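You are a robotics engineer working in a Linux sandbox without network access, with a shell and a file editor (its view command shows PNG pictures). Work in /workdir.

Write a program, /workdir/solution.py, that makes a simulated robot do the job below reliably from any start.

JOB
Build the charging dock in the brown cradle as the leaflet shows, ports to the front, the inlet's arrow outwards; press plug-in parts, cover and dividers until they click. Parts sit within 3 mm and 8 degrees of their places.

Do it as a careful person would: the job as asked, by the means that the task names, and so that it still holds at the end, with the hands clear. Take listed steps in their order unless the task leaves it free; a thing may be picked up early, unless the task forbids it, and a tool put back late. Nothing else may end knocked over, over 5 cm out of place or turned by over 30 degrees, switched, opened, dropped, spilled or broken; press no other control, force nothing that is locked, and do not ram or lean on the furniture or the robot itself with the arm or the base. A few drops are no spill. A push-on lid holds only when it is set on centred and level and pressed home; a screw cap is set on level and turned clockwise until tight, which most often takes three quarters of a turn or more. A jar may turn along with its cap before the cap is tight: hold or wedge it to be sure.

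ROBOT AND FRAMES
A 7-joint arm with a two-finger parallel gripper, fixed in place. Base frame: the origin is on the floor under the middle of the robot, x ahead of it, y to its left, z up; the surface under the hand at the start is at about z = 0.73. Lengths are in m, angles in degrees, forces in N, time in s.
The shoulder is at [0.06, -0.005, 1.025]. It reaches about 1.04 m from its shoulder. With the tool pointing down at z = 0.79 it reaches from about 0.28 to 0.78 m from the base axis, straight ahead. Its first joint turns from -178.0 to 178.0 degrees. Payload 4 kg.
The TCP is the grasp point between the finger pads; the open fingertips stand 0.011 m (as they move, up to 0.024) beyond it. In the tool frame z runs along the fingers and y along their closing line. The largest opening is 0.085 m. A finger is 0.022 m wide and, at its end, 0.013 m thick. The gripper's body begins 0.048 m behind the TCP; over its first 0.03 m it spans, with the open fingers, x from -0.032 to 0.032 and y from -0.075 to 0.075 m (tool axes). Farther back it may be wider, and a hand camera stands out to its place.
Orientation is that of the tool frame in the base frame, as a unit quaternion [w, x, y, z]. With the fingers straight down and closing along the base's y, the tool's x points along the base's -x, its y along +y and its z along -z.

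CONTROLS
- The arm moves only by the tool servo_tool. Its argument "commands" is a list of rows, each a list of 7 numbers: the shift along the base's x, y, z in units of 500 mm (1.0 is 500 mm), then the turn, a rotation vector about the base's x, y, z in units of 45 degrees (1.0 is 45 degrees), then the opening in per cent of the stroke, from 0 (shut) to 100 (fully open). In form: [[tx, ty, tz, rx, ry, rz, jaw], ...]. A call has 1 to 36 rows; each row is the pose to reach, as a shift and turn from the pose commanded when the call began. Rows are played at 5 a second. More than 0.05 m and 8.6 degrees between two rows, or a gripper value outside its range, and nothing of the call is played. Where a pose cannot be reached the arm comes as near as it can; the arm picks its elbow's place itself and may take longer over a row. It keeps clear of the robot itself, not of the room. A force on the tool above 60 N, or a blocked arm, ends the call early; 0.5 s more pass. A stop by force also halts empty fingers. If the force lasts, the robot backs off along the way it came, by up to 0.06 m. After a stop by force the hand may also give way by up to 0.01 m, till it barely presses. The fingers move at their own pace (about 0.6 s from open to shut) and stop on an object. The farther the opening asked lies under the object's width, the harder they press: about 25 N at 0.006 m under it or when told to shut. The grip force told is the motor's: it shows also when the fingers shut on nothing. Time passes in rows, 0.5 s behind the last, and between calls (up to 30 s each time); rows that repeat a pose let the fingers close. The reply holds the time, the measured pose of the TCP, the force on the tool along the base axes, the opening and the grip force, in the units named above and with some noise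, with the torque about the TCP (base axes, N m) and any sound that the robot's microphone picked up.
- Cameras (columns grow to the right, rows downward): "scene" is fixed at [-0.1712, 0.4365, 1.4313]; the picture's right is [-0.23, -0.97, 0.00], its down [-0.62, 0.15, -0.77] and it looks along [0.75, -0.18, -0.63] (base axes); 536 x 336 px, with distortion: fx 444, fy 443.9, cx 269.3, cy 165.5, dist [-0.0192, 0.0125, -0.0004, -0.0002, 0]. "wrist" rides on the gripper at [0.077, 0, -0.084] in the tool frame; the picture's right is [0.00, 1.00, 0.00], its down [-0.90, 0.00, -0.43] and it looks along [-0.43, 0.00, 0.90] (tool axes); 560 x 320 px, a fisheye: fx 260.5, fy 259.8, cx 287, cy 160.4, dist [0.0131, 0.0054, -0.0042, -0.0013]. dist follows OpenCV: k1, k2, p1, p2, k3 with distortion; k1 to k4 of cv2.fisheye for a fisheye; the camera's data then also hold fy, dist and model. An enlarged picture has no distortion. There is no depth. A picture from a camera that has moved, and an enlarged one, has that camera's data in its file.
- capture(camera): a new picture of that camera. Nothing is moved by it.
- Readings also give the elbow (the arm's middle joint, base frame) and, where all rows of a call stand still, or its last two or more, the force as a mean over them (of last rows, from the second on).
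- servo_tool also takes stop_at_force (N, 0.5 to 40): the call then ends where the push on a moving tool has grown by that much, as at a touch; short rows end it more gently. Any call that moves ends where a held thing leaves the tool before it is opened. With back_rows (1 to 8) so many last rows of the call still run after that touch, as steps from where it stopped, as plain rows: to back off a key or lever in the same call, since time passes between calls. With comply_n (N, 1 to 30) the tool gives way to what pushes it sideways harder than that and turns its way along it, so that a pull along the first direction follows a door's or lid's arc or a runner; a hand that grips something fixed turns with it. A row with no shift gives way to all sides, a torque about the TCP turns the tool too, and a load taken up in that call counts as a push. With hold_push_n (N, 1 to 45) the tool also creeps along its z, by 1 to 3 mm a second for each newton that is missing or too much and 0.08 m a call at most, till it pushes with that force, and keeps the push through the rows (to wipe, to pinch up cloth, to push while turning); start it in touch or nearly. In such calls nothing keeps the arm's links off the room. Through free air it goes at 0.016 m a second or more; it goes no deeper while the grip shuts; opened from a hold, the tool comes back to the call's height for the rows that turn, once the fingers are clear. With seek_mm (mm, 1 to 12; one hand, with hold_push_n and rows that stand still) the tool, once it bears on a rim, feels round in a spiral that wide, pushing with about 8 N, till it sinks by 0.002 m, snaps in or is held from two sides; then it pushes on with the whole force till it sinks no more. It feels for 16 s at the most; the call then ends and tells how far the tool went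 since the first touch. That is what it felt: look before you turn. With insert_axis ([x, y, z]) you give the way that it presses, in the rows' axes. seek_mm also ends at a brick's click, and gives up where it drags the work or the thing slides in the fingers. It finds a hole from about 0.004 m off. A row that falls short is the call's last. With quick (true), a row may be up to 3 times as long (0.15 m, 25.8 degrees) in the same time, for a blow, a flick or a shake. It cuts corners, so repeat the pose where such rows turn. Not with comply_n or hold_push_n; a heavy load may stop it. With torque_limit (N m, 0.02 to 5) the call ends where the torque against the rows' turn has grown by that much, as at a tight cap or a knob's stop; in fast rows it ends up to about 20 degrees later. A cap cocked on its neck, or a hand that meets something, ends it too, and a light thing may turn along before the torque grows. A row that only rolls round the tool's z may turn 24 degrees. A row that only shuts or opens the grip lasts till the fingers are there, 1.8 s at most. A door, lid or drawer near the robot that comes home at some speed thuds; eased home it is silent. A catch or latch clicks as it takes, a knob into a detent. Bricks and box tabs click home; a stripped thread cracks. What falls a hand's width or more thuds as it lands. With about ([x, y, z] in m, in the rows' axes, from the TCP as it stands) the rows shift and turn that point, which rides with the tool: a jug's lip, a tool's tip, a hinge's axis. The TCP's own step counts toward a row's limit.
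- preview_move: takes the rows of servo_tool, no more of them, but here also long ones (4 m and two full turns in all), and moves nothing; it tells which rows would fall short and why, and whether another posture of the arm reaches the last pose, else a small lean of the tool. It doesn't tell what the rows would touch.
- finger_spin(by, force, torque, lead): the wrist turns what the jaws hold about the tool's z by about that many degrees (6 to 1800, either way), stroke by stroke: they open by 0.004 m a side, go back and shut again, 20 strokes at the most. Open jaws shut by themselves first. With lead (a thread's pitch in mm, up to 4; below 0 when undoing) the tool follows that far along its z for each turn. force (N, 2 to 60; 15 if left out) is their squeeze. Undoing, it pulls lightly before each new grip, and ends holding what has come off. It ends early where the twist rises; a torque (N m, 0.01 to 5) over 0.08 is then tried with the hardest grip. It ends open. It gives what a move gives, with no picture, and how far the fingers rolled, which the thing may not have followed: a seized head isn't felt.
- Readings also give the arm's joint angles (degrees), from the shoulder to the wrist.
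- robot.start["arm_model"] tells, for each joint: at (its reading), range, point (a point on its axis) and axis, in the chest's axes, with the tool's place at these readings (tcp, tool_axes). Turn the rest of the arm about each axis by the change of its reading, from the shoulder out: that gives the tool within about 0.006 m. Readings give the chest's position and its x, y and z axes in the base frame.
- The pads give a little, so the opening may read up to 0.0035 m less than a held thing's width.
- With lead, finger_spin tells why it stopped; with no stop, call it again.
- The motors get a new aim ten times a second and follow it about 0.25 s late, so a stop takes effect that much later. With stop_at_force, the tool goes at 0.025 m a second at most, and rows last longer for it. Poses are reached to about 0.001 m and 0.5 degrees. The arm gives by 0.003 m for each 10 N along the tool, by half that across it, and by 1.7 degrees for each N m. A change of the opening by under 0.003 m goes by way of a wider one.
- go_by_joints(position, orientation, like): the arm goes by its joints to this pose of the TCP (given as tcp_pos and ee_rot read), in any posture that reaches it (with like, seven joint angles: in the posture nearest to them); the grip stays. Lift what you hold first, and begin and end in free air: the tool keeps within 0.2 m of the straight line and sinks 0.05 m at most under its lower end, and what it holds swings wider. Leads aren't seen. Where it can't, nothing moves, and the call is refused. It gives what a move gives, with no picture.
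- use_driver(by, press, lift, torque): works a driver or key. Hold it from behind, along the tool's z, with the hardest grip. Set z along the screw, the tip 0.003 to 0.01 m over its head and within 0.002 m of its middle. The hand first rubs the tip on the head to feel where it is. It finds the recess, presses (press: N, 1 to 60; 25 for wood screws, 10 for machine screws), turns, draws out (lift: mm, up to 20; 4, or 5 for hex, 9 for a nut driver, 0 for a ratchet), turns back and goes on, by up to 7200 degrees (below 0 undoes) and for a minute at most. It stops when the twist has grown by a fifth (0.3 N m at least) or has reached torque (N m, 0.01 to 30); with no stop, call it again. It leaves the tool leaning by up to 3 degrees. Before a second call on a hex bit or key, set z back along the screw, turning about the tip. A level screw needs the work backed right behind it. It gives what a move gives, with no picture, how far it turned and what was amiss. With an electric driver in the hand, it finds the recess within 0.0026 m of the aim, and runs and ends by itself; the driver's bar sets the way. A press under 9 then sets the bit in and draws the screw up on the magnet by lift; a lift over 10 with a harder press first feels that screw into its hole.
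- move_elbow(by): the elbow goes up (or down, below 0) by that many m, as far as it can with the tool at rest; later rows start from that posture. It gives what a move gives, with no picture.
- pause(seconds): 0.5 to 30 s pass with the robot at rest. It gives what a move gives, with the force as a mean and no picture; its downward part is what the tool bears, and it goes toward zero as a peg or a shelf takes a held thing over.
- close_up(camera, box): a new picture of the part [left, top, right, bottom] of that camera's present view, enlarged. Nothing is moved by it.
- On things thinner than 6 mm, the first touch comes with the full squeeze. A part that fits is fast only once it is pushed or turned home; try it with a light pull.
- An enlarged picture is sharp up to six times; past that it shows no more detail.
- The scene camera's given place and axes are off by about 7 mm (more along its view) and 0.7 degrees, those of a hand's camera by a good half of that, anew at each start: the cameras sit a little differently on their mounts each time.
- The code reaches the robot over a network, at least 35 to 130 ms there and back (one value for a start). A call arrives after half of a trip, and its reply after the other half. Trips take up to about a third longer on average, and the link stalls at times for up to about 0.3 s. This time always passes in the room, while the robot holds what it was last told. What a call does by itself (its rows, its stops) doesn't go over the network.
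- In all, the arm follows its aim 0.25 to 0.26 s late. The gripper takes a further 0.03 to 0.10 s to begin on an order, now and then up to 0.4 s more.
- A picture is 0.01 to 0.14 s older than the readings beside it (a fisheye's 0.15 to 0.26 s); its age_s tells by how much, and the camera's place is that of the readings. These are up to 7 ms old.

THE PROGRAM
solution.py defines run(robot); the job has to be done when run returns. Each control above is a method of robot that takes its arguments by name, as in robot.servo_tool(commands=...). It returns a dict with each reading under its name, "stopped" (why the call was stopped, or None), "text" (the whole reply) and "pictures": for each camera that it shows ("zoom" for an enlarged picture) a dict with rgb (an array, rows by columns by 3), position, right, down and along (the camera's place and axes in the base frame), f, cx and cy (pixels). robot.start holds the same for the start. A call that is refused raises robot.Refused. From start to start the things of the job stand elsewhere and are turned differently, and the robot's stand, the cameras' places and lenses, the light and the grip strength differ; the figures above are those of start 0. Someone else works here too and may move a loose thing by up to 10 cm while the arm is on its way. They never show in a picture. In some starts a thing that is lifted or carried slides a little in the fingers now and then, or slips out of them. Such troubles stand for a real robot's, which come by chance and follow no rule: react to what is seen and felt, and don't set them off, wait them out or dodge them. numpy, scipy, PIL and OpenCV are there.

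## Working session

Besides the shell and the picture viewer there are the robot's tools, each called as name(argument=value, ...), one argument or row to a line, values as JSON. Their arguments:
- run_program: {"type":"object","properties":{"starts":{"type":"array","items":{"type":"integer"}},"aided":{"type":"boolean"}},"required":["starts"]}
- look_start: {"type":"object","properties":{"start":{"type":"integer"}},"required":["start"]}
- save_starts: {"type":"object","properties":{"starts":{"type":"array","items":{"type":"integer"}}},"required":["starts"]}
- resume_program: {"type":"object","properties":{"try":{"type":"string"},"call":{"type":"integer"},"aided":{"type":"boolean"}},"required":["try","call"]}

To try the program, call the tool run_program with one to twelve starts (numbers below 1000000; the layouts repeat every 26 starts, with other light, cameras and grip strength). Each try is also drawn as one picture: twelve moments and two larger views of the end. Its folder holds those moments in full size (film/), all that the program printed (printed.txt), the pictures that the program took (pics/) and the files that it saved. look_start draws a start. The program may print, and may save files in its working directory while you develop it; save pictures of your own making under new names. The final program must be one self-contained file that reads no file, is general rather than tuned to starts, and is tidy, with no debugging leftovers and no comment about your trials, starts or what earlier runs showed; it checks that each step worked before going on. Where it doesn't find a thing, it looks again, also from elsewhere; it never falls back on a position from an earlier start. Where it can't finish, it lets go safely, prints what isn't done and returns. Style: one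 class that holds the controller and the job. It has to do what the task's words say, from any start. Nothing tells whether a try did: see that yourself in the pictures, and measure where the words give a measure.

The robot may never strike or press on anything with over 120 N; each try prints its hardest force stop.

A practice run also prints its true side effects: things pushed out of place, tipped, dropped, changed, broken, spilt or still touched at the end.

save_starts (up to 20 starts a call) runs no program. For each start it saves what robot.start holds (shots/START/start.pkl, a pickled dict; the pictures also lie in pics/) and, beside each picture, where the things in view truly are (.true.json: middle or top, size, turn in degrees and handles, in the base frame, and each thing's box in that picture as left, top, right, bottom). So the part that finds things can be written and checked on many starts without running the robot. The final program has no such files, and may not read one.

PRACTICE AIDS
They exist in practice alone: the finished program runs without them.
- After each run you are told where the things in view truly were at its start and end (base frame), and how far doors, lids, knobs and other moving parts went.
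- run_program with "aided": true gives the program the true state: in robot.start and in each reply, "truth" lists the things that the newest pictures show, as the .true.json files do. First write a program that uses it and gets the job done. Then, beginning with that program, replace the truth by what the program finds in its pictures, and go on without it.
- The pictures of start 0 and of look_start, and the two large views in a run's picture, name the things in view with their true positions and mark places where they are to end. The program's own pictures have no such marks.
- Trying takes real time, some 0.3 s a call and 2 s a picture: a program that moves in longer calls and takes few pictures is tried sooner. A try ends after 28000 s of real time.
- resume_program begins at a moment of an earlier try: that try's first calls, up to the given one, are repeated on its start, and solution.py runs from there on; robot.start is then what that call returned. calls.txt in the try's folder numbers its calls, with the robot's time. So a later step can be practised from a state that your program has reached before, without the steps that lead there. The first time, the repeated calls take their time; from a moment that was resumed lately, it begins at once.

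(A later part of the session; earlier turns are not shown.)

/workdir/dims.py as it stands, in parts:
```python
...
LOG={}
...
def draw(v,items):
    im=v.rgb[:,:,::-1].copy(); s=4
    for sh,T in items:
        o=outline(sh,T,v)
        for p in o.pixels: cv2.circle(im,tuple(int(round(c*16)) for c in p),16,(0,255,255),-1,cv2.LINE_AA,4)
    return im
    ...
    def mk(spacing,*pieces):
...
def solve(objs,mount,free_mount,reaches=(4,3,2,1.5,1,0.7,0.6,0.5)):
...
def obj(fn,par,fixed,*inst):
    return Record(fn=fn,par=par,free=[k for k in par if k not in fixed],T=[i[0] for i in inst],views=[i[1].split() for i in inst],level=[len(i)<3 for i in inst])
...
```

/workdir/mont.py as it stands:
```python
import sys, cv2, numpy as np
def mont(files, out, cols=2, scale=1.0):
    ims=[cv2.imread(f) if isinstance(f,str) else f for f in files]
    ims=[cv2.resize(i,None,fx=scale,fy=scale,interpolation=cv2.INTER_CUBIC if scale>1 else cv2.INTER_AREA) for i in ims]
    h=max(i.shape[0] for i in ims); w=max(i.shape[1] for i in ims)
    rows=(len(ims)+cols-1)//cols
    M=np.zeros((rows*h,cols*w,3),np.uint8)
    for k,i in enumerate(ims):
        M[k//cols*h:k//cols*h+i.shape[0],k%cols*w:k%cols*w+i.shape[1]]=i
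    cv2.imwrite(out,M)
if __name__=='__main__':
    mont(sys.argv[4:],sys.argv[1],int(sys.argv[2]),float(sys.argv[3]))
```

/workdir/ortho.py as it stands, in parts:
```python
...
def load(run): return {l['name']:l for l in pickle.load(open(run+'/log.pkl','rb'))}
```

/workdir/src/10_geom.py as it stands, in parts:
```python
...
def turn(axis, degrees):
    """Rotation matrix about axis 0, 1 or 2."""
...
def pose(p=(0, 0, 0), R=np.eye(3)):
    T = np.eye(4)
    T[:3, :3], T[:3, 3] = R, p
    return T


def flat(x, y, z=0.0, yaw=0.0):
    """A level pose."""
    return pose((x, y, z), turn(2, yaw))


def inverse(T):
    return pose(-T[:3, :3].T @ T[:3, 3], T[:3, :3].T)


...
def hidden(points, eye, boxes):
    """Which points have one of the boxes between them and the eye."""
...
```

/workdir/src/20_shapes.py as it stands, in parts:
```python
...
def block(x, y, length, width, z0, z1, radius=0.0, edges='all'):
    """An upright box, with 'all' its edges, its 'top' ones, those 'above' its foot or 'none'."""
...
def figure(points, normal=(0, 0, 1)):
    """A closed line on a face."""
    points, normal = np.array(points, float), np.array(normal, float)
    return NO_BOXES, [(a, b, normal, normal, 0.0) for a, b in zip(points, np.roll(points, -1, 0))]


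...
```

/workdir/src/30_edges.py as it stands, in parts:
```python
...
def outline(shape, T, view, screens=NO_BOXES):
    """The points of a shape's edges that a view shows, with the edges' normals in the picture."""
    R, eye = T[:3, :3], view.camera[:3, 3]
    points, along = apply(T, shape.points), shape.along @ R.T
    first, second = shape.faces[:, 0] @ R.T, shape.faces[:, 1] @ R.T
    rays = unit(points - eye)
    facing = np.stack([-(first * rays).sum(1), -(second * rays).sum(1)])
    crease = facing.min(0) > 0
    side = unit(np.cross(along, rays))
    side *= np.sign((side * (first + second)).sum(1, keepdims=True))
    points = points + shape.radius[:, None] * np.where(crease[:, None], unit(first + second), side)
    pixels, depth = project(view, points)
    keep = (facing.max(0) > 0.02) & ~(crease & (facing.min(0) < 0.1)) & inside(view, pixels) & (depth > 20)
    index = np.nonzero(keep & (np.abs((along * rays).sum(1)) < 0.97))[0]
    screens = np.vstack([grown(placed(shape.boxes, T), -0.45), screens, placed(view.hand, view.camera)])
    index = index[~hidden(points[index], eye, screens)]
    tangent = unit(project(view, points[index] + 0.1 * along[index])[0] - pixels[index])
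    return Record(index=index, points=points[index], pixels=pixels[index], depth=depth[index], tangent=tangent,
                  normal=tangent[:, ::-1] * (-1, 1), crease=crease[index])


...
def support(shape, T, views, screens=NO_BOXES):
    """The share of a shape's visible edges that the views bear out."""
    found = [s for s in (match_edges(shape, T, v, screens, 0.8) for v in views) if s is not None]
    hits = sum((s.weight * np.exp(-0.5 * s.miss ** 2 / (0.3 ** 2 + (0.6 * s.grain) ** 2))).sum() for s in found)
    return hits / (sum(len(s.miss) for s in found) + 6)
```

View /workdir/tmp/a.png

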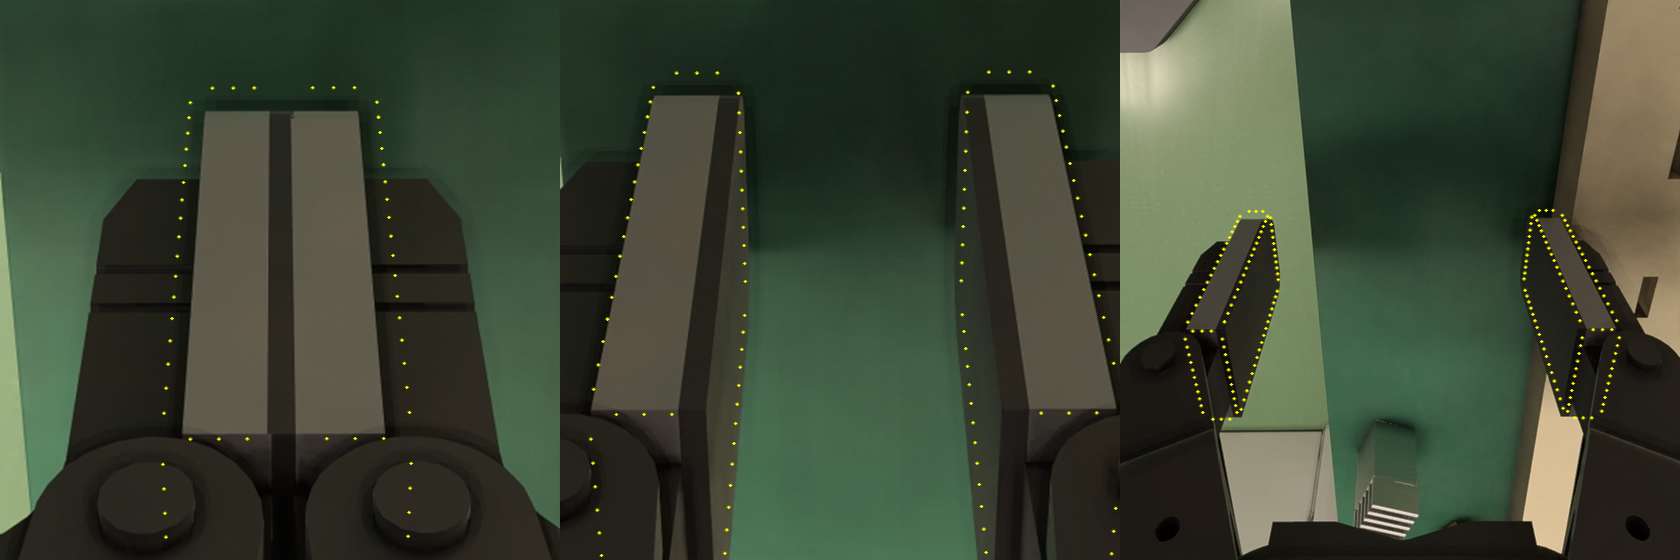

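```bash
cd /workdir; sed -i 's/return pose(p\[.position.\]\*1000,Rotation/return pose(p["position"]*1000-[0,0,1.5],Rotation/' dims.py; cat > t1.py <<'EOF'
from dims import *
from mont import mont
m=pickle.load(open('tmp/mount.pkl','rb'))
def tr(x,y,yaw,z=0): return inverse(W)@flat(x,y,730+z,yaw)
def case(mk,p):
    return mk(3,block(0,0,p.L,p.W,0,p.h,0.8,'top'),block(0,0,p.uL,p.uW,p.h,p.H,0,'top'),rim(p.bx,0,p.bL,p.bW,p.iz),rim(p.wx,0,p.wL,p.bW,p.iz),rim(p.ix,p.iy,p.iL,p.iW,p.iz),rim(p.fx,0,p.fL,p.fW,p.iz))
def board(mk,p):
    return mk(2,block(0,0,p.L,p.W,0,p.t,0,'top'),*[block(i*p.sp,p.sy,p.sL,p.sW,p.t,p.sH,0.4,'above') for i in range(-2,3)],*[rim(i*p.sp,p.sy,p.hL,p.hW,p.hz) for i in range(-2,3)],
      block(p.fx,p.fy,p.fL,p.fW,p.t,p.fH,0.4,'above'),block(0,p.ty,p.tL,p.tW,p.t,p.tH,1.5,'above'),block(0,p.ty,p.cL,p.cW,p.t,p.cH,0.3,'above'),*[block(s*p.qx,p.qy,p.qL,p.qW,p.t,p.qH,0.5,'above') for s in(-1,1)])
def cover(mk,p): return mk(3,block(0,0,p.L,p.W,0,p.H,0,'above'),*[rim(i*p.p,0,p.sL,p.sW,p.sz) for i in(-1.5,-.5,.5,1.5)])
def blue(mk,p): return mk(1.5,block(0,0,p.L,p.W,p.z0,p.H,p.r),block(0,p.by,p.bL,p.bW,p.b0,p.z0,0.2))
def orange(mk,p): return blue(mk,p)
def fuse(mk,p): return blue(mk,p)
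def sink(mk,p): return mk(1.5,block(0,0,p.L,p.W,0,p.h,0.3),*[block((i-2.5)*(p.L-p.t)/5,0,p.t,p.W,p.h,p.H,0,'top') for i in range(6)])
def inlet(mk,p): return mk(1.5,block(0,0,p.L,p.W,0,p.H,0.5),figure([(p.a,0,p.H),(p.b,p.c,p.H),(p.b,-p.c,p.H)]))
def fan(mk,p): return mk(1.5,block(0,0,p.L,p.W,0,p.H,0.5))
def wall(mk,p): return mk(2,block(0,0,p.L,p.W,9,p.H,0.3,'above'))
def div(mk,p): return mk(2,block(0,0,p.L,p.W,6,p.H-10,0.5,'none'),block(0,0,p.L,p.W-20,6,p.H,0.5,'none'),(NO_BOXES,block(0,0,p.L,p.W,6,p.H-12,0.5)[1][8:]),(NO_BOXES,[e for e in block(0,0,p.L,p.W-24,6,p.H,0.5,'top')[1] if abs(e[0][1]-e[1][1])>5]))
def lying(x,y,z,yaw,a): return pose(tr(x,y,0,z)[:3,3],turn(2,yaw+45)@turn(0,a))@pose((0,0,-13))
O=[obj(case,dict(L=188,W=58,h=11.5,uL=183.4,uW=53.4,H=17,bx=5,bL=131,bW=47,iz=16,wx=-65.5,wL=4,ix=-79.3,iy=0,iL=19.6,iW=24.8,fx=83.5,fL=10.8,fW=30.8),['iz'],(tr(449,518,-45),'5case 5case_l 5case_r 5case2 5case2_l 5case2_r')),
obj(board,dict(L=130,W=46,t=1.6,sp=25,sy=-15,sL=19,sW=9,sH=7.6,hL=12.8,hW=3.2,hz=6.5,fx=-50,fy=13,fL=22,fW=10,fH=7.6,ty=12,tL=16,tW=19,tH=18,cL=24,cW=14,cH=14,qx=26,qy=13,qL=10,qW=4,qH=13.6),[],(tr(808,141,-104),'5board 5board2 8board 8board_a 8board_b 8board2')),
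obj(cover,dict(L=188,W=58,H=36,p=44,sL=5.8,sW=30.8,sz=35),[],(tr(685,75,133),'5cover 5cover1 8cover1 8cover2')),
obj(blue,dict(L=18,W=14,z0=6,H=26,r=0.8,by=0,bL=12,bW=2.4,b0=0),['r','H'],(lying(570,140,7,34,-90),'5blue0 5blue1',0),(lying(714,232,8,140,78),'8blue2 8blue3 8blue4',0)),
obj(orange,dict(L=18,W=14,z0=6,H=26,r=0.8,by=0,bL=12,bW=2.4,b0=0),['r','H'],(tr(341,323,-94),'5or0 5or1',0),(tr(724,182,-11),'8or2 8or3 8or4',0)),
obj(fuse,dict(L=22,W=11,z0=6,H=25,r=0.8,by=0,bL=16,bW=3,b0=0),['r','by','b0'],(tr(508,631,-118),'8fuse2 5fuse 5leaf')),
obj(sink,dict(L=18,W=14,h=17,H=27,t=1.2),[],(tr(646,218,-82),'8sink2 8sink4'),(tr(455,208,-66),'5sink0')),
obj(inlet,dict(L=18,W=24,H=26,a=-6,b=4,c=6),[],(tr(342,529,-143),'5inlet 8inlet2 5case2 5case')),
obj(fan,dict(L=10,W=30,H=30),[],(tr(619,368,-80,8),'5fan 8fan1 8fan2 5cradle')),
obj(wall,dict(L=3,W=46,H=33),[],(tr(403,423,-45,5),'5wall 5tray0 5tray0b')),
obj(div,dict(L=5,W=46,H=54),[],(tr(470,356,-45,8),'5div 5tray0 5tray2 8fix6')),
]
solve(O,m,False,(3,2,1.5,1,0.7,0.6,0.5,0.4))
ims=[]
for o,k in ((0,'5case2_l'),(1,'8board_a'),(1,'5board2'),(3,'5blue1'),(3,'8blue2'),(4,'5or1'),(6,'8sink2'),(7,'5inlet')):
    o=O[o]; T=[T for T,vs in zip(o.T,o.views) if k in vs][0]; ims.append(draw(LOG[k],[(o.shape,T)]))
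mont(ims,'tmp/a.png',4,0.85)
EOF
python3 dims.py | tail -5; python3 t1.py
```

```text
mount [-0.52  0.3  -1.62] [0.035 0.031 0.18 ] [0.09 0.11 0.08 0.02 0.02 0.01]
cradle {'L': 222.3, 'W': 90.13, 'H': 15.71, 'iL': '189.0?', 'iW': '59.0?', 'iz': '14.5?', 'ly': -39.03, 'lL': 50.31, 'lW': 9.25}
     [204.35 100.89  -0.  ] 0.04 0.0 [0.9, 0.71, 0.77, 0.89, 0.79, 0.83, 0.87, 0.9, 0.8, 0.78, 0.76]
tray {'L': 345.16, 'W': 110.07, 'H': 14.02, 'bp': 46.84, 'by': 24.02, 'aL': 19.64, 'aW': 25.59, 'fL': 12.13, 'fW': 31.5, 'fp': 40.99, 'fx': 0.01, 'fy': -33.04, 'uL': '17.1?', 'uW': 4.24, 'sL': 19.57, 'sW': 15.77, 'pL': 13.25, 'pW': 3.6}
     [ 94.3 -24.1   0. ] 0.07 0.0 [0.64, 0.87, 0.79, 0.77, 0.79, 0.49, 0.77, 0.58, 0.86, 0.88, 0.8]
mount [-0.52  0.3  -1.62] [0.035 0.031 0.18 ] [0. 0. 0. 0. 0. 0.]
case {'L': 188.3, 'W': 57.44, 'h': 10.81, 'uL': 183.42, 'uW': 53.41, 'H': 17.78, 'bx': '5.0?', 'bL': '131.0?', 'bW': '47.0?', 'wx': '-65.5?', 'wL': '4.0?', 'ix': '-79.3?', 'iy': '0.0?', 'iL': '19.6?', 'iW': '24.8?', 'fx': '83.5?', 'fL': '10.8?', 'fW': '30.8?'}
     [-34.57  99.21   0.  ] 0.43 0.0 [0.85, 0.42, 0.83, 0.86, 0.75, 0.88]
board {'L': 129.81, 'W': 45.93, 't': 2.36, 'sp': 24.94, 'sy': -15.56, 'sL': 18.91, 'sW': 8.97, 'sH': 9.56, 'hL': '12.8?', 'hW': '3.2?', 'hz': '6.5?', 'fx': -49.8, 'fy': 12.66, 'fL': 20.84, 'fW': 9.96, 'fH': 9.96, 'ty': 10.86, 'tL': 15.86, 'tW': 20.83, 'tH': 18.12, 'cL': 23.67, 'cW': 13.91, 'cH': 16.97, 'qx': 26.01, 'qy': 12.33, 'qL': 10.22, 'qW': 2.59, 'qH': 14.61}
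     [485.65  87.03   0.  ] -58.9 0.0 [0.78, 0.82, 0.89, 0.91, 0.91, 0.78]
cover {'L': 187.95, 'W': 58.29, 'H': 36.47, 'p': '44.0?', 'sL': '5.8?', 'sW': '30.8?', 'sz': '35.0?'}
     [445.96 -46.51   0.  ] 177.64 0.0 [0.88, 0.79, 0.85, 0.89]
blue {'L': 18.05, 'W': 14.15, 'z0': 6.01, 'by': 1.03, 'bL': 12.46, 'bW': 0.25, 'b0': -0.13}
     [330.72 -83.86   8.22] 79.21 88.0 [0.44, 0.4]
     [356.21  71.94   5.78] -174.26 77.2 [0.79, 0.69, 0.72]
orange {'L': 18.02, 'W': 14.09, 'z0': 6.22, 'by': -0.13, 'bL': '11.5?', 'bW': 2.57, 'b0': 0.88}
     [  28.   -113.66   -0.13] -48.42 1.3 [0.82, 0.89]Traceback (most recent call last):
  File "/workdir/t1.py", line 32, in <module>
    solve(O,m,False,(3,2,1.5,1,0.7,0.6,0.5,0.4))
    ~~~~~^^^^^^^^^^^^^^^^^^^^^^^^^^^^^^^^^^^^^^^
  File "/workdir/dims.py", line 70, in solve
    for T,vs in zip(o.T,o.views): print('    ',T[:3,3].round(2),round(yaw_of(T),2),round(tilt_of(T),1),[round(support(o.shape,T,[LOG[n]]),2).item() for n in vs])
                                                                                                        ^^^^^^^^^^^^^^^^^^^^^^^^^^^^^^^^^^^^^^^^^
AttributeError: 'float' object has no attribute 'item'
```

View /workdir/tmp/a.png

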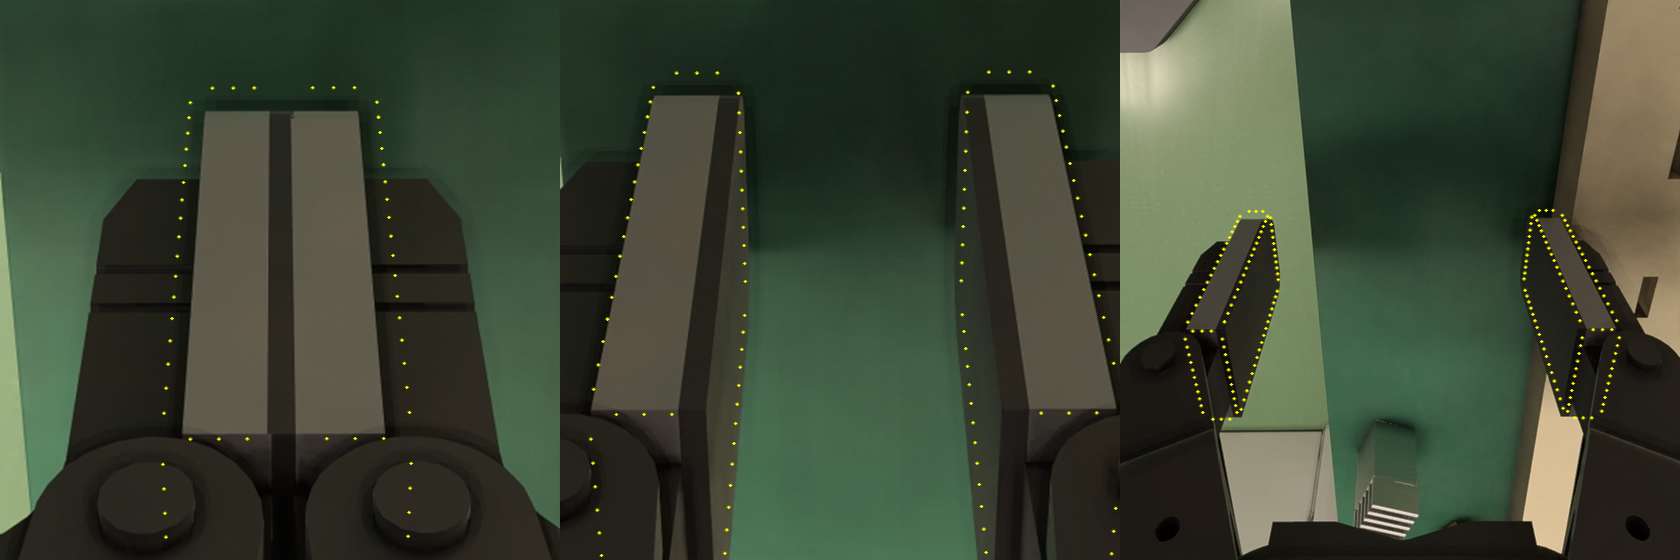

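```bash
cd /workdir; python3 - <<'EOF'
s=open('src/30_edges.py').read()
s=s.replace("""    index = index[~hidden(points[index], eye, screens)]
""","""    on_face = (first * second).sum(1, keepdims=True)
    index = index[~hidden((points + 1.5 * on_face * first)[index], eye, screens)]
""")
open('src/30_edges.py','w').write(s)
s=open('dims.py').read().replace("round(support(o.shape,T,[LOG[n]]),2).item()","round(float(support(o.shape,T,[LOG[n]])),2)")
open('dims.py','w').write(s)
s=open('t1.py').read()
s=s.replace("lying(570,140,7,34,-90)","pose(tr(570,140,0,7)[:3,3],turn(2,79)@turn(0,90))@pose((0,0,-13))").replace("lying(714,232,8,140,78)","flat(0,0)@pose(tr(714,232,0,8)[:3,3],turn(2,185)@turn(0,78))@pose((0,0,-13))")
s=s.replace("def lying","def lying0").replace("bW=2.4,b0=0),['r','H']","bW=2.4,b0=0),['r','H','by']").replace("'iz'],(tr(449","],(tr(449").replace("iz=16,","iz=16.6,").replace("H=17,bx","H=17.6,bx").replace("sH=7.6,hL=12.8,hW=3.2,hz=6.5","sH=9,hL=12.8,hW=3.2,hz=8").replace("fH=7.6","fH=9").replace("sy=-15,","sy=-15.5,")
s=s.replace("pose(tr(570,140,0,7)[:3,3],turn(2,79)@turn(0,90))","pose(tr(570,140,0,9)[:3,3],turn(2,79)@turn(0,90))")
open('t1.py','w').write(s)
EOF
python3 dims.py | sed -n '10p'; python3 t1.py
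```

```text
cradle {'L': 222.26, 'W': 90.09, 'H': 15.72, 'iL': 189.66, 'iW': 59.59, 'iz': 13.87, 'ly': -39.03, 'lL': 50.26, 'lW': 9.27}
mount [-0.5   0.3  -1.57] [0.035 0.036 0.17 ] [0. 0. 0. 0. 0. 0.]
case {'L': 187.77, 'W': 57.63, 'h': 11.43, 'uL': 183.08, 'uW': 53.33, 'H': 18.16, 'bx': 4.98, 'bL': 130.86, 'bW': 47.19, 'iz': 16.8, 'wx': -65.44, 'wL': 3.41, 'ix': -79.6, 'iy': 0.05, 'iL': 19.45, 'iW': 25.06, 'fx': 83.2, 'fL': 12.09, 'fW': 30.86}
     [-34.57  98.95   0.  ] 0.47 0.0 [0.73, 0.72, 0.81, 0.74, 0.91, 0.77]
board {'L': 129.8, 'W': 45.93, 't': 2.33, 'sp': 24.95, 'sy': -15.58, 'sL': 18.91, 'sW': 8.97, 'sH': 9.54, 'hL': 12.74, 'hW': 3.32, 'hz': 8.39, 'fx': -50.81, 'fy': 12.64, 'fL': 22.88, 'fW': 9.95, 'fH': 9.95, 'ty': 10.88, 'tL': 15.86, 'tW': 20.82, 'tH': 18.06, 'cL': 23.67, 'cW': 13.93, 'cH': 16.94, 'qx': 26.0, 'qy': 12.3, 'qL': 10.22, 'qW': 2.62, 'qH': 14.59}
     [485.65  87.07   0.  ] -58.89 0.0 [0.8, 0.83, 0.89, 0.94, 0.92, 0.79]
cover {'L': 187.89, 'W': 58.28, 'H': 36.48, 'p': 43.95, 'sL': 5.74, 'sW': 30.74, 'sz': 35.75}
     [445.89 -46.48   0.  ] 177.66 0.0 [0.92, 0.72, 0.82, 0.91]
blue {'L': 18.0, 'W': 14.09, 'z0': 6.0, 'bL': 11.97, 'bW': 2.29, 'b0': 0.06}
     [304.68 -78.82   8.77] 78.72 90.2 [0.74, 0.91]
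     [355.78  71.74   6.12] -175.16 78.0 [0.78, 0.6, 0.58]
orange {'L': 18.0, 'W': 14.11, 'z0': 6.26, 'bL': '11.7?', 'bW': 2.61, 'b0': 0.91}
     [  27.9  -113.69   -0.16] -48.44 1.2 [0.8, 0.89]
     [396.42  57.55   0.58] 34.56 2.7 [0.81, 0.62, 0.0]
fuse {'L': 21.98, 'W': 10.86, 'z0': '6.3?', 'H': '25.0?', 'bL': '15.0?', 'bW': '3.0?'}
     [-73.21 221.28   0.  ] -72.6 0.0 [0.88, 0.0, 0.76]
sink {'L': 18.23, 'W': 14.15, 'h': 18.14, 'H': 26.11, 't': 1.24}
     [317.61  28.16  -0.  ] -36.52 0.0 [0.87, 0.69]
     [ 186.99 -113.84    0.  ] -20.94 0.0 [0.89]
inlet {'L': 18.63, 'W': 23.82, 'H': 25.64, 'a': '-6.4?', 'b': 4.08, 'c': 5.48}
     [-117.68   31.75   -0.  ] -98.72 0.0 [0.79, 0.84, 0.38, 0.68]
fan {'L': 10.14, 'W': 29.89, 'H': 30.15}
     [191.1  113.75   8.  ] -34.51 0.0 [0.87, 0.81, 0.9, 0.71]
wall {'L': 2.82, 'W': 46.11, 'H': 33.78}
     [-0.25 -0.71  5.  ] -0.07 0.0 [0.92, 0.65, 0.9]
div {'L': 4.52, 'W': 45.68, 'H': 52.94}
     [93.98 -0.22  8.  ] 1.14 0.0 [0.8, 0.83, 0.81, 0.48]
```

View /workdir/tmp/a.png

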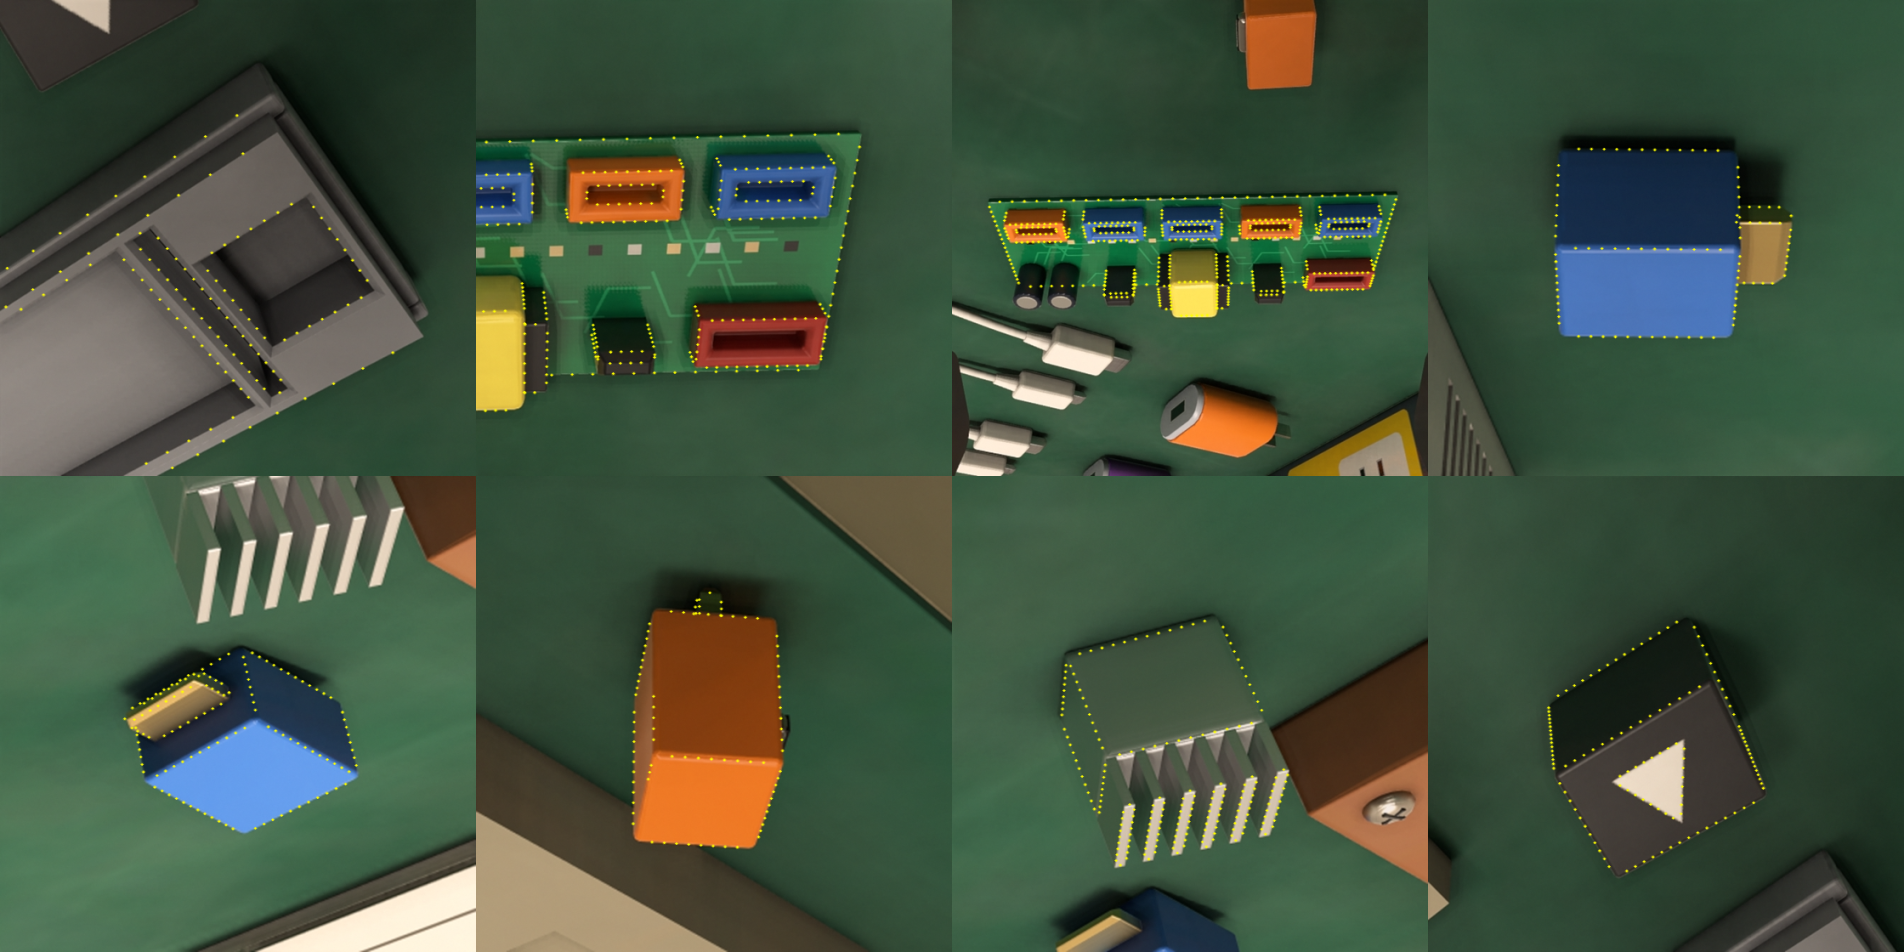

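```bash
cd /workdir; ls -la; ls src runs shots; cat src/*.py
```

```text
total 84
drwxr-xr-x  8 agent agent 4096 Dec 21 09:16 .
drwxr-xr-x 22 root  root  4096 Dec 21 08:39 ..
-rw-r--r--  1 agent agent 1746 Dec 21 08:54 ba.py
-rw-r--r--  1 agent agent 5703 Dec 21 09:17 dims.py
-rw-r--r--  1 agent agent 2507 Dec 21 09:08 e1.py
-rw-r--r--  1 agent agent 6162 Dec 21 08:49 explib.py
-rw-r--r--  1 agent agent 1233 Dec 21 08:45 lay.py
-rw-r--r--  1 agent agent  624 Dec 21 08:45 mont.py
-rw-r--r--  1 agent agent 1162 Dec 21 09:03 ortho.py
drwxr-xr-x  2 agent agent 4096 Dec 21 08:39 pics
drwxr-xr-x  8 agent agent 4096 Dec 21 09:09 runs
drwxr-xr-x 24 agent agent 4096 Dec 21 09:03 shots
-rw-r--r--  1 agent agent 8669 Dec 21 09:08 solution.py
drwxr-xr-x  2 agent agent 4096 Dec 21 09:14 src
drwxr-xr-x  3 agent agent 4096 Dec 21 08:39 start0
-rw-r--r--  1 agent agent 3667 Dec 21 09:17 t1.py
drwxr-xr-x  2 agent agent 4096 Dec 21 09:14 tmp
runs:
002_start1
003_start0
004_start0
005_start0
007_start0
008_start0

shots:
0
1
10
11
12
13
14
15
16
17
18
19
2
26
27
3
4
5
6
7
8
9

src:
10_geom.py
20_shapes.py
30_edges.py
import itertools
from types import SimpleNamespace as Record

import cv2
import numpy as np
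from scipy import ndimage
from scipy.spatial.transform import Rotation


# ---------------------------------------------------------------- geometry

def turn(axis, degrees):
    """Rotation matrix about axis 0, 1 or 2."""
    c, s = np.cos(np.radians(degrees)), np.sin(np.radians(degrees))
    i, j = (axis + 1) % 3, (axis + 2) % 3
    R = np.eye(3)
    R[i, i], R[i, j], R[j, i], R[j, j] = c, -s, s, c
    return R


def pose(p=(0, 0, 0), R=np.eye(3)):
    T = np.eye(4)
    T[:3, :3], T[:3, 3] = R, p
    return T


def flat(x, y, z=0.0, yaw=0.0):
    """A level pose."""
    return pose((x, y, z), turn(2, yaw))


def inverse(T):
    return pose(-T[:3, :3].T @ T[:3, 3], T[:3, :3].T)


def apply(T, points):
    return np.asarray(points, float) @ T[:3, :3].T + T[:3, 3]


def shifted(T, d):
    return pose(T[:3, 3] + d, T[:3, :3])


def rotation(vector):
    """Rotation matrix of a rotation vector in degrees."""
    return Rotation.from_rotvec(vector, degrees=True).as_matrix()


def rotation_vector(R):
    return Rotation.from_matrix(R).as_rotvec(degrees=True)


def angle_between(A, B):
    return np.degrees(np.arccos(np.clip((np.sum(A[:3, :3] * B[:3, :3]) - 1) / 2, -1, 1)))


def yaw_of(T):
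    return np.degrees(np.arctan2(T[1, 0], T[0, 0]))


def tilt_of(T):
    return np.degrees(np.arccos(np.clip(T[2, 2], -1, 1)))


def wrapped(degrees):
    return (degrees + 180) % 360 - 180


def unit(v):
    return v / np.maximum(np.linalg.norm(v, axis=-1, keepdims=True), 1e-9)


# A set of boxes is an array of rows: middle (3), half sizes (3), axes (3 x 3, row by row).

SIGNS = np.array(list(itertools.product((-1.0, 1.0), repeat=3)))
NO_BOXES = np.zeros((0, 15))


def box(middle, size, R=np.eye(3)):
    return np.concatenate([middle, np.divide(size, 2), np.ravel(R)])[None]


def placed(boxes, T):
    axes = T[:3, :3] @ boxes[:, 6:].reshape(-1, 3, 3)
    return np.hstack([apply(T, boxes[:, :3]), boxes[:, 3:6], axes.reshape(-1, 9)])


def grown(boxes, by):
    return np.hstack([boxes[:, :3], boxes[:, 3:6] + by, boxes[:, 6:]])


def corners(boxes):
    axes = boxes[:, 6:].reshape(-1, 3, 3)
    return boxes[:, None, :3] + (SIGNS * boxes[:, None, 3:6]) @ axes.transpose(0, 2, 1)


def gap(first, second, far=25.0):
    """Least distance between two sets of boxes, by separating axes; below 0 where they overlap."""
    if not len(first) or not len(second):
        return far
    spans = [(np.abs(b[:, 6:].reshape(-1, 3, 3)) @ b[:, 3:6, None])[..., 0] for b in (first, second)]
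    apart = np.abs(first[:, None, :3] - second[:, :3]) - spans[0][:, None] - spans[1]
    i, j = np.nonzero(apart.max(2) < far)
    if not len(i):
        return far
    a, b = first[i], second[j]
    A, B = (c[:, 6:].reshape(-1, 3, 3).transpose(0, 2, 1) for c in (a, b))
    across = np.cross(A[:, :, None], B[:, None]).reshape(-1, 9, 3)
    across = np.where(np.linalg.norm(across, axis=2, keepdims=True) > 0.05, unit(across), A[:, :1])
    axes = np.concatenate([A, B, across], 1)
    room = np.abs(axes @ (a[:, :3] - b[:, :3])[..., None])
    for c, C in ((a, A), (b, B)):
        room -= np.abs(axes @ C.transpose(0, 2, 1)) @ c[:, 3:6, None]
    return min(far, room.max(1).min())


def hidden(points, eye, boxes):
    """Which points have one of the boxes between them and the eye."""
    if not len(boxes) or not len(points):
        return np.zeros(len(points), bool)
    axes = boxes[:, 6:].reshape(-1, 3, 3)
    start = (eye - boxes[:, None, :3]) @ axes
    way = (points - eye) @ axes
    way[np.abs(way) < 1e-9] = 1e-9
    a, b = (-boxes[:, None, 3:6] - start) / way, (boxes[:, None, 3:6] - start) / way
    enter, leave = np.minimum(a, b).max(2), np.maximum(a, b).min(2)
    return ((enter < leave) & (enter < 1) & (leave > 0)).any(0)


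# ---------------------------------------------------------------- shapes
# An edge is (start, end, normal of one face, normal of the other face, radius of its rounding).

def block(x, y, length, width, z0, z1, radius=0.0, edges='all'):
    """An upright box, with 'all' its edges, its 'top' ones, those 'above' its foot or 'none'."""
    middle, size, E = np.array([x, y, (z0 + z1) / 2]), np.array([length, width, z1 - z0], float), np.eye(3)
    half, lines = size / 2 - radius, []
    for k, a, b in itertools.product(range(3), (-1, 1), (-1, 1)):
        first, second = a * E[(k + 1) % 3], b * E[(k + 2) % 3]
        level = (first + second)[2]
        if level >= {'all': -1, 'above': 0, 'top': 1, 'none': 2}[edges]:
            at = middle + half * (first + second)
            lines.append((at - half * E[k], at + half * E[k], first, second, radius))
    return box(middle, size), lines


def figure(points, normal=(0, 0, 1)):
    """A closed line on a face."""
    points, normal = np.array(points, float), np.array(normal, float)
    return NO_BOXES, [(a, b, normal, normal, 0.0) for a, b in zip(points, np.roll(points, -1, 0))]


def rim(x, y, length, width, z):
    """The edge of a pocket or label on a level face."""
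    return figure([(x + a * length / 2, y + b * width / 2, z) for a, b in ((-1, -1), (1, -1), (1, 1), (-1, 1))])


def make_shape(spacing, *pieces):
    """Boxes, and points about every spacing mm along the edges."""
    rows = []
    for a, b, first, second, radius in itertools.chain(*(p[1] for p in pieces)):
        length = np.linalg.norm(b - a)
        count = max(1, int(round(min(length / spacing, 4 * np.sqrt(length / spacing)))))
        rows += [np.concatenate([a + (b - a) * (i + 1) / (count + 1), (b - a) / length, first, second, [radius]])
                 for i in range(count)]
    rows, boxes = np.array(rows), np.vstack([p[0] for p in pieces])
    hull = corners(boxes).reshape(-1, 3)
    low, high = hull.min(0), hull.max(0)
    return Record(points=rows[:, :3], along=rows[:, 3:6], faces=rows[:, 6:12].reshape(-1, 2, 3), radius=rows[:, 12],
                  boxes=boxes, hull=hull, middle=(low + high) / 2, size=high - low)


# ---------------------------------------------------------------- fitting shapes to pictures

def make_view(rgb, camera, f, cx, cy, hand=NO_BOXES):
    """A pinhole picture; hand holds the boxes that block its view, in the camera's frame."""
    image = rgb.astype(np.float32)
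    return Record(camera=camera, f=f, middle=np.array([cx, cy]), size=np.array(rgb.shape[1::-1]), hand=hand,
                  blurred=[cv2.GaussianBlur(image, (0, 0), s) for s in (0.8, 1.5, 3.0)])


def project(view, points):
    """Pixels and depths of points."""
    local = (points - view.camera[:3, 3]) @ view.camera[:3, :3]
    return local[..., :2] / np.maximum(local[..., 2:], 1.0) * view.f + view.middle, local[..., 2]


def inside(view, pixels, border=3):
    return ((pixels > border) & (pixels < view.size - 1 - border)).all(-1)


def sample(image, pixels):
    """Values of an image at pixels of any shape."""
    at = pixels.reshape(-1, 2).astype(np.float32)
    count = len(at)
    at = np.resize(at, (count // 1024 + 1, 1024, 2))
    values = cv2.remap(image, at, None, cv2.INTER_LINEAR, borderMode=cv2.BORDER_REPLICATE)
    return values.reshape((-1,) + image.shape[2:])[:count].reshape(pixels.shape[:-1] + image.shape[2:])


def outline(shape, T, view, screens=NO_BOXES):
    """The points of a shape's edges that a view shows, with the edges' normals in the picture."""
    R, eye = T[:3, :3], view.camera[:3, 3]
    points, along = apply(T, shape.points), shape.along @ R.T
    first, second = shape.faces[:, 0] @ R.T, shape.faces[:, 1] @ R.T
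    rays = unit(points - eye)
    facing = np.stack([-(first * rays).sum(1), -(second * rays).sum(1)])
    crease = facing.min(0) > 0
    side = unit(np.cross(along, rays))
    side *= np.sign((side * (first + second)).sum(1, keepdims=True))
    points = points + shape.radius[:, None] * np.where(crease[:, None], unit(first + second), side)
    pixels, depth = project(view, points)
    keep = (facing.max(0) > 0.02) & ~(crease & (facing.min(0) < 0.1)) & inside(view, pixels) & (depth > 20)
    index = np.nonzero(keep & (np.abs((along * rays).sum(1)) < 0.97))[0]
    screens = np.vstack([grown(placed(shape.boxes, T), -0.45), screens, placed(view.hand, view.camera)])
    on_face = (first * second).sum(1, keepdims=True)
    index = index[~hidden((points + 1.5 * on_face * first)[index], eye, screens)]
    tangent = unit(project(view, points[index] + 0.1 * along[index])[0] - pixels[index])
    return Record(index=index, points=points[index], pixels=pixels[index], depth=depth[index], tangent=tangent,
                  normal=tangent[:, ::-1] * (-1, 1), crease=crease[index])


def match_edges(shape, T, view, screens, reach):
    """For each outline point, the way (mm) to the picture's edge within reach and how that edge moves with it."""
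    seen = outline(shape, T, view, screens)
    if not len(seen.index):
        return None
    scale = view.f / seen.depth
    step = np.maximum(reach * scale / 7, 0.45)
    image = view.blurred[int(np.searchsorted((1.3, 2.6), np.median(step)))]
    offsets = np.arange(-9, 10) * step[:, None]
    line = seen.pixels[:, None] + offsets[..., None] * seen.normal[:, None]
    spread = (np.maximum(step, 1.5)[:, None] * seen.tangent)[:, None]
    profile = sample(image, np.stack([line - spread, line, line + spread])).mean(0)
    slope = np.linalg.norm(profile[:, 2:] - profile[:, :-2], axis=2)
    strength = slope / (np.linalg.norm(profile[:, 1:-1], axis=2) + 60) / np.minimum(step, 1.0)[:, None]
    peak = (slope[:, 1:-1] >= slope[:, :-2]) & (slope[:, 1:-1] > slope[:, 2:])
    merit = peak * np.sqrt(np.minimum(strength[:, 1:-1], 0.25)) * np.exp(-0.5 * (np.arange(-7, 8) / 5.5) ** 2)
    rows, best = np.arange(len(merit)), merit.argmax(1) + 1
    before, at, after = (slope[rows, best + k] for k in (-1, 0, 1))
    fine = np.clip(0.5 * (before - after) / np.minimum(before - 2 * at + after, -1e-6), -0.5, 0.5)
    seen.miss = (best - 8 + fine) * step / scale
    seen.weight = np.clip((strength[rows, best] - 0.015) / 0.05, 0, 1) * (merit.max(1) > 0)
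    seen.grain = 1 / scale
    slant = (seen.normal * (seen.pixels - view.middle)).sum(1) / view.f
    seen.pull = np.column_stack([seen.normal, -slant]) @ view.camera[:3, :3].T
    return seen


def twist_rows(seen, about):
    """How the misses change with a shift (mm) and a turn (degrees) about a point."""
    return np.hstack([seen.pull, np.radians(np.cross(seen.points - about, seen.pull))])


def robust_weights(seen, miss, reach):
    width = np.maximum(0.45 * reach, 0.9 * seen.grain)
    return seen.weight / (1 + (miss / width) ** 2) ** 2 / (0.2 ** 2 + seen.grain ** 2)


def fit(shape, T, views, screens=NO_BOXES, reaches=(3, 2, 1.2, 0.7), prior=None):
    """Moves a shape till its edges lie on those of the views; returns the pose and the share of edges found.

    prior is (pose, axes, six standard deviations along and about these axes).
    """
    anchor, axes, spread = prior or (T, np.eye(3), (8, 8, 8, 25, 25, 25))
    frame = np.kron(np.eye(2), axes)
    stiffness = frame @ np.diag(1 / np.square(np.array(spread, float))) @ frame.T
    for reach in reaches:
        found = [s for s in (match_edges(shape, T, v, screens, reach) for v in views) if s is not None]
        if not found:
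            return T, 0.0
        about = apply(T, shape.middle)
        rows = [twist_rows(s, about) for s in found]
        off = np.concatenate([about - apply(anchor, shape.middle), rotation_vector(T[:3, :3] @ anchor[:3, :3].T)])
        twist = np.zeros(6)
        for slack in (3, 1.5, 1):
            H, g = stiffness.copy(), -stiffness @ off
            for s, J in zip(found, rows):
                w = robust_weights(s, s.miss - J @ twist, reach * slack)
                H += J.T @ (J * w[:, None])
                g += J.T @ (w * s.miss)
            twist = np.linalg.solve(H, g)
        T = pose(about + twist[:3], rotation(twist[3:])) @ pose(-about) @ T
    return T, support(shape, T, views, screens)


def support(shape, T, views, screens=NO_BOXES):
    """The share of a shape's visible edges that the views bear out."""
    found = [s for s in (match_edges(shape, T, v, screens, 0.8) for v in views) if s is not None]
    hits = sum((s.weight * np.exp(-0.5 * s.miss ** 2 / (0.3 ** 2 + (0.6 * s.grain) ** 2))).sum() for s in found)
    return hits / (sum(len(s.miss) for s in found) + 6)
```

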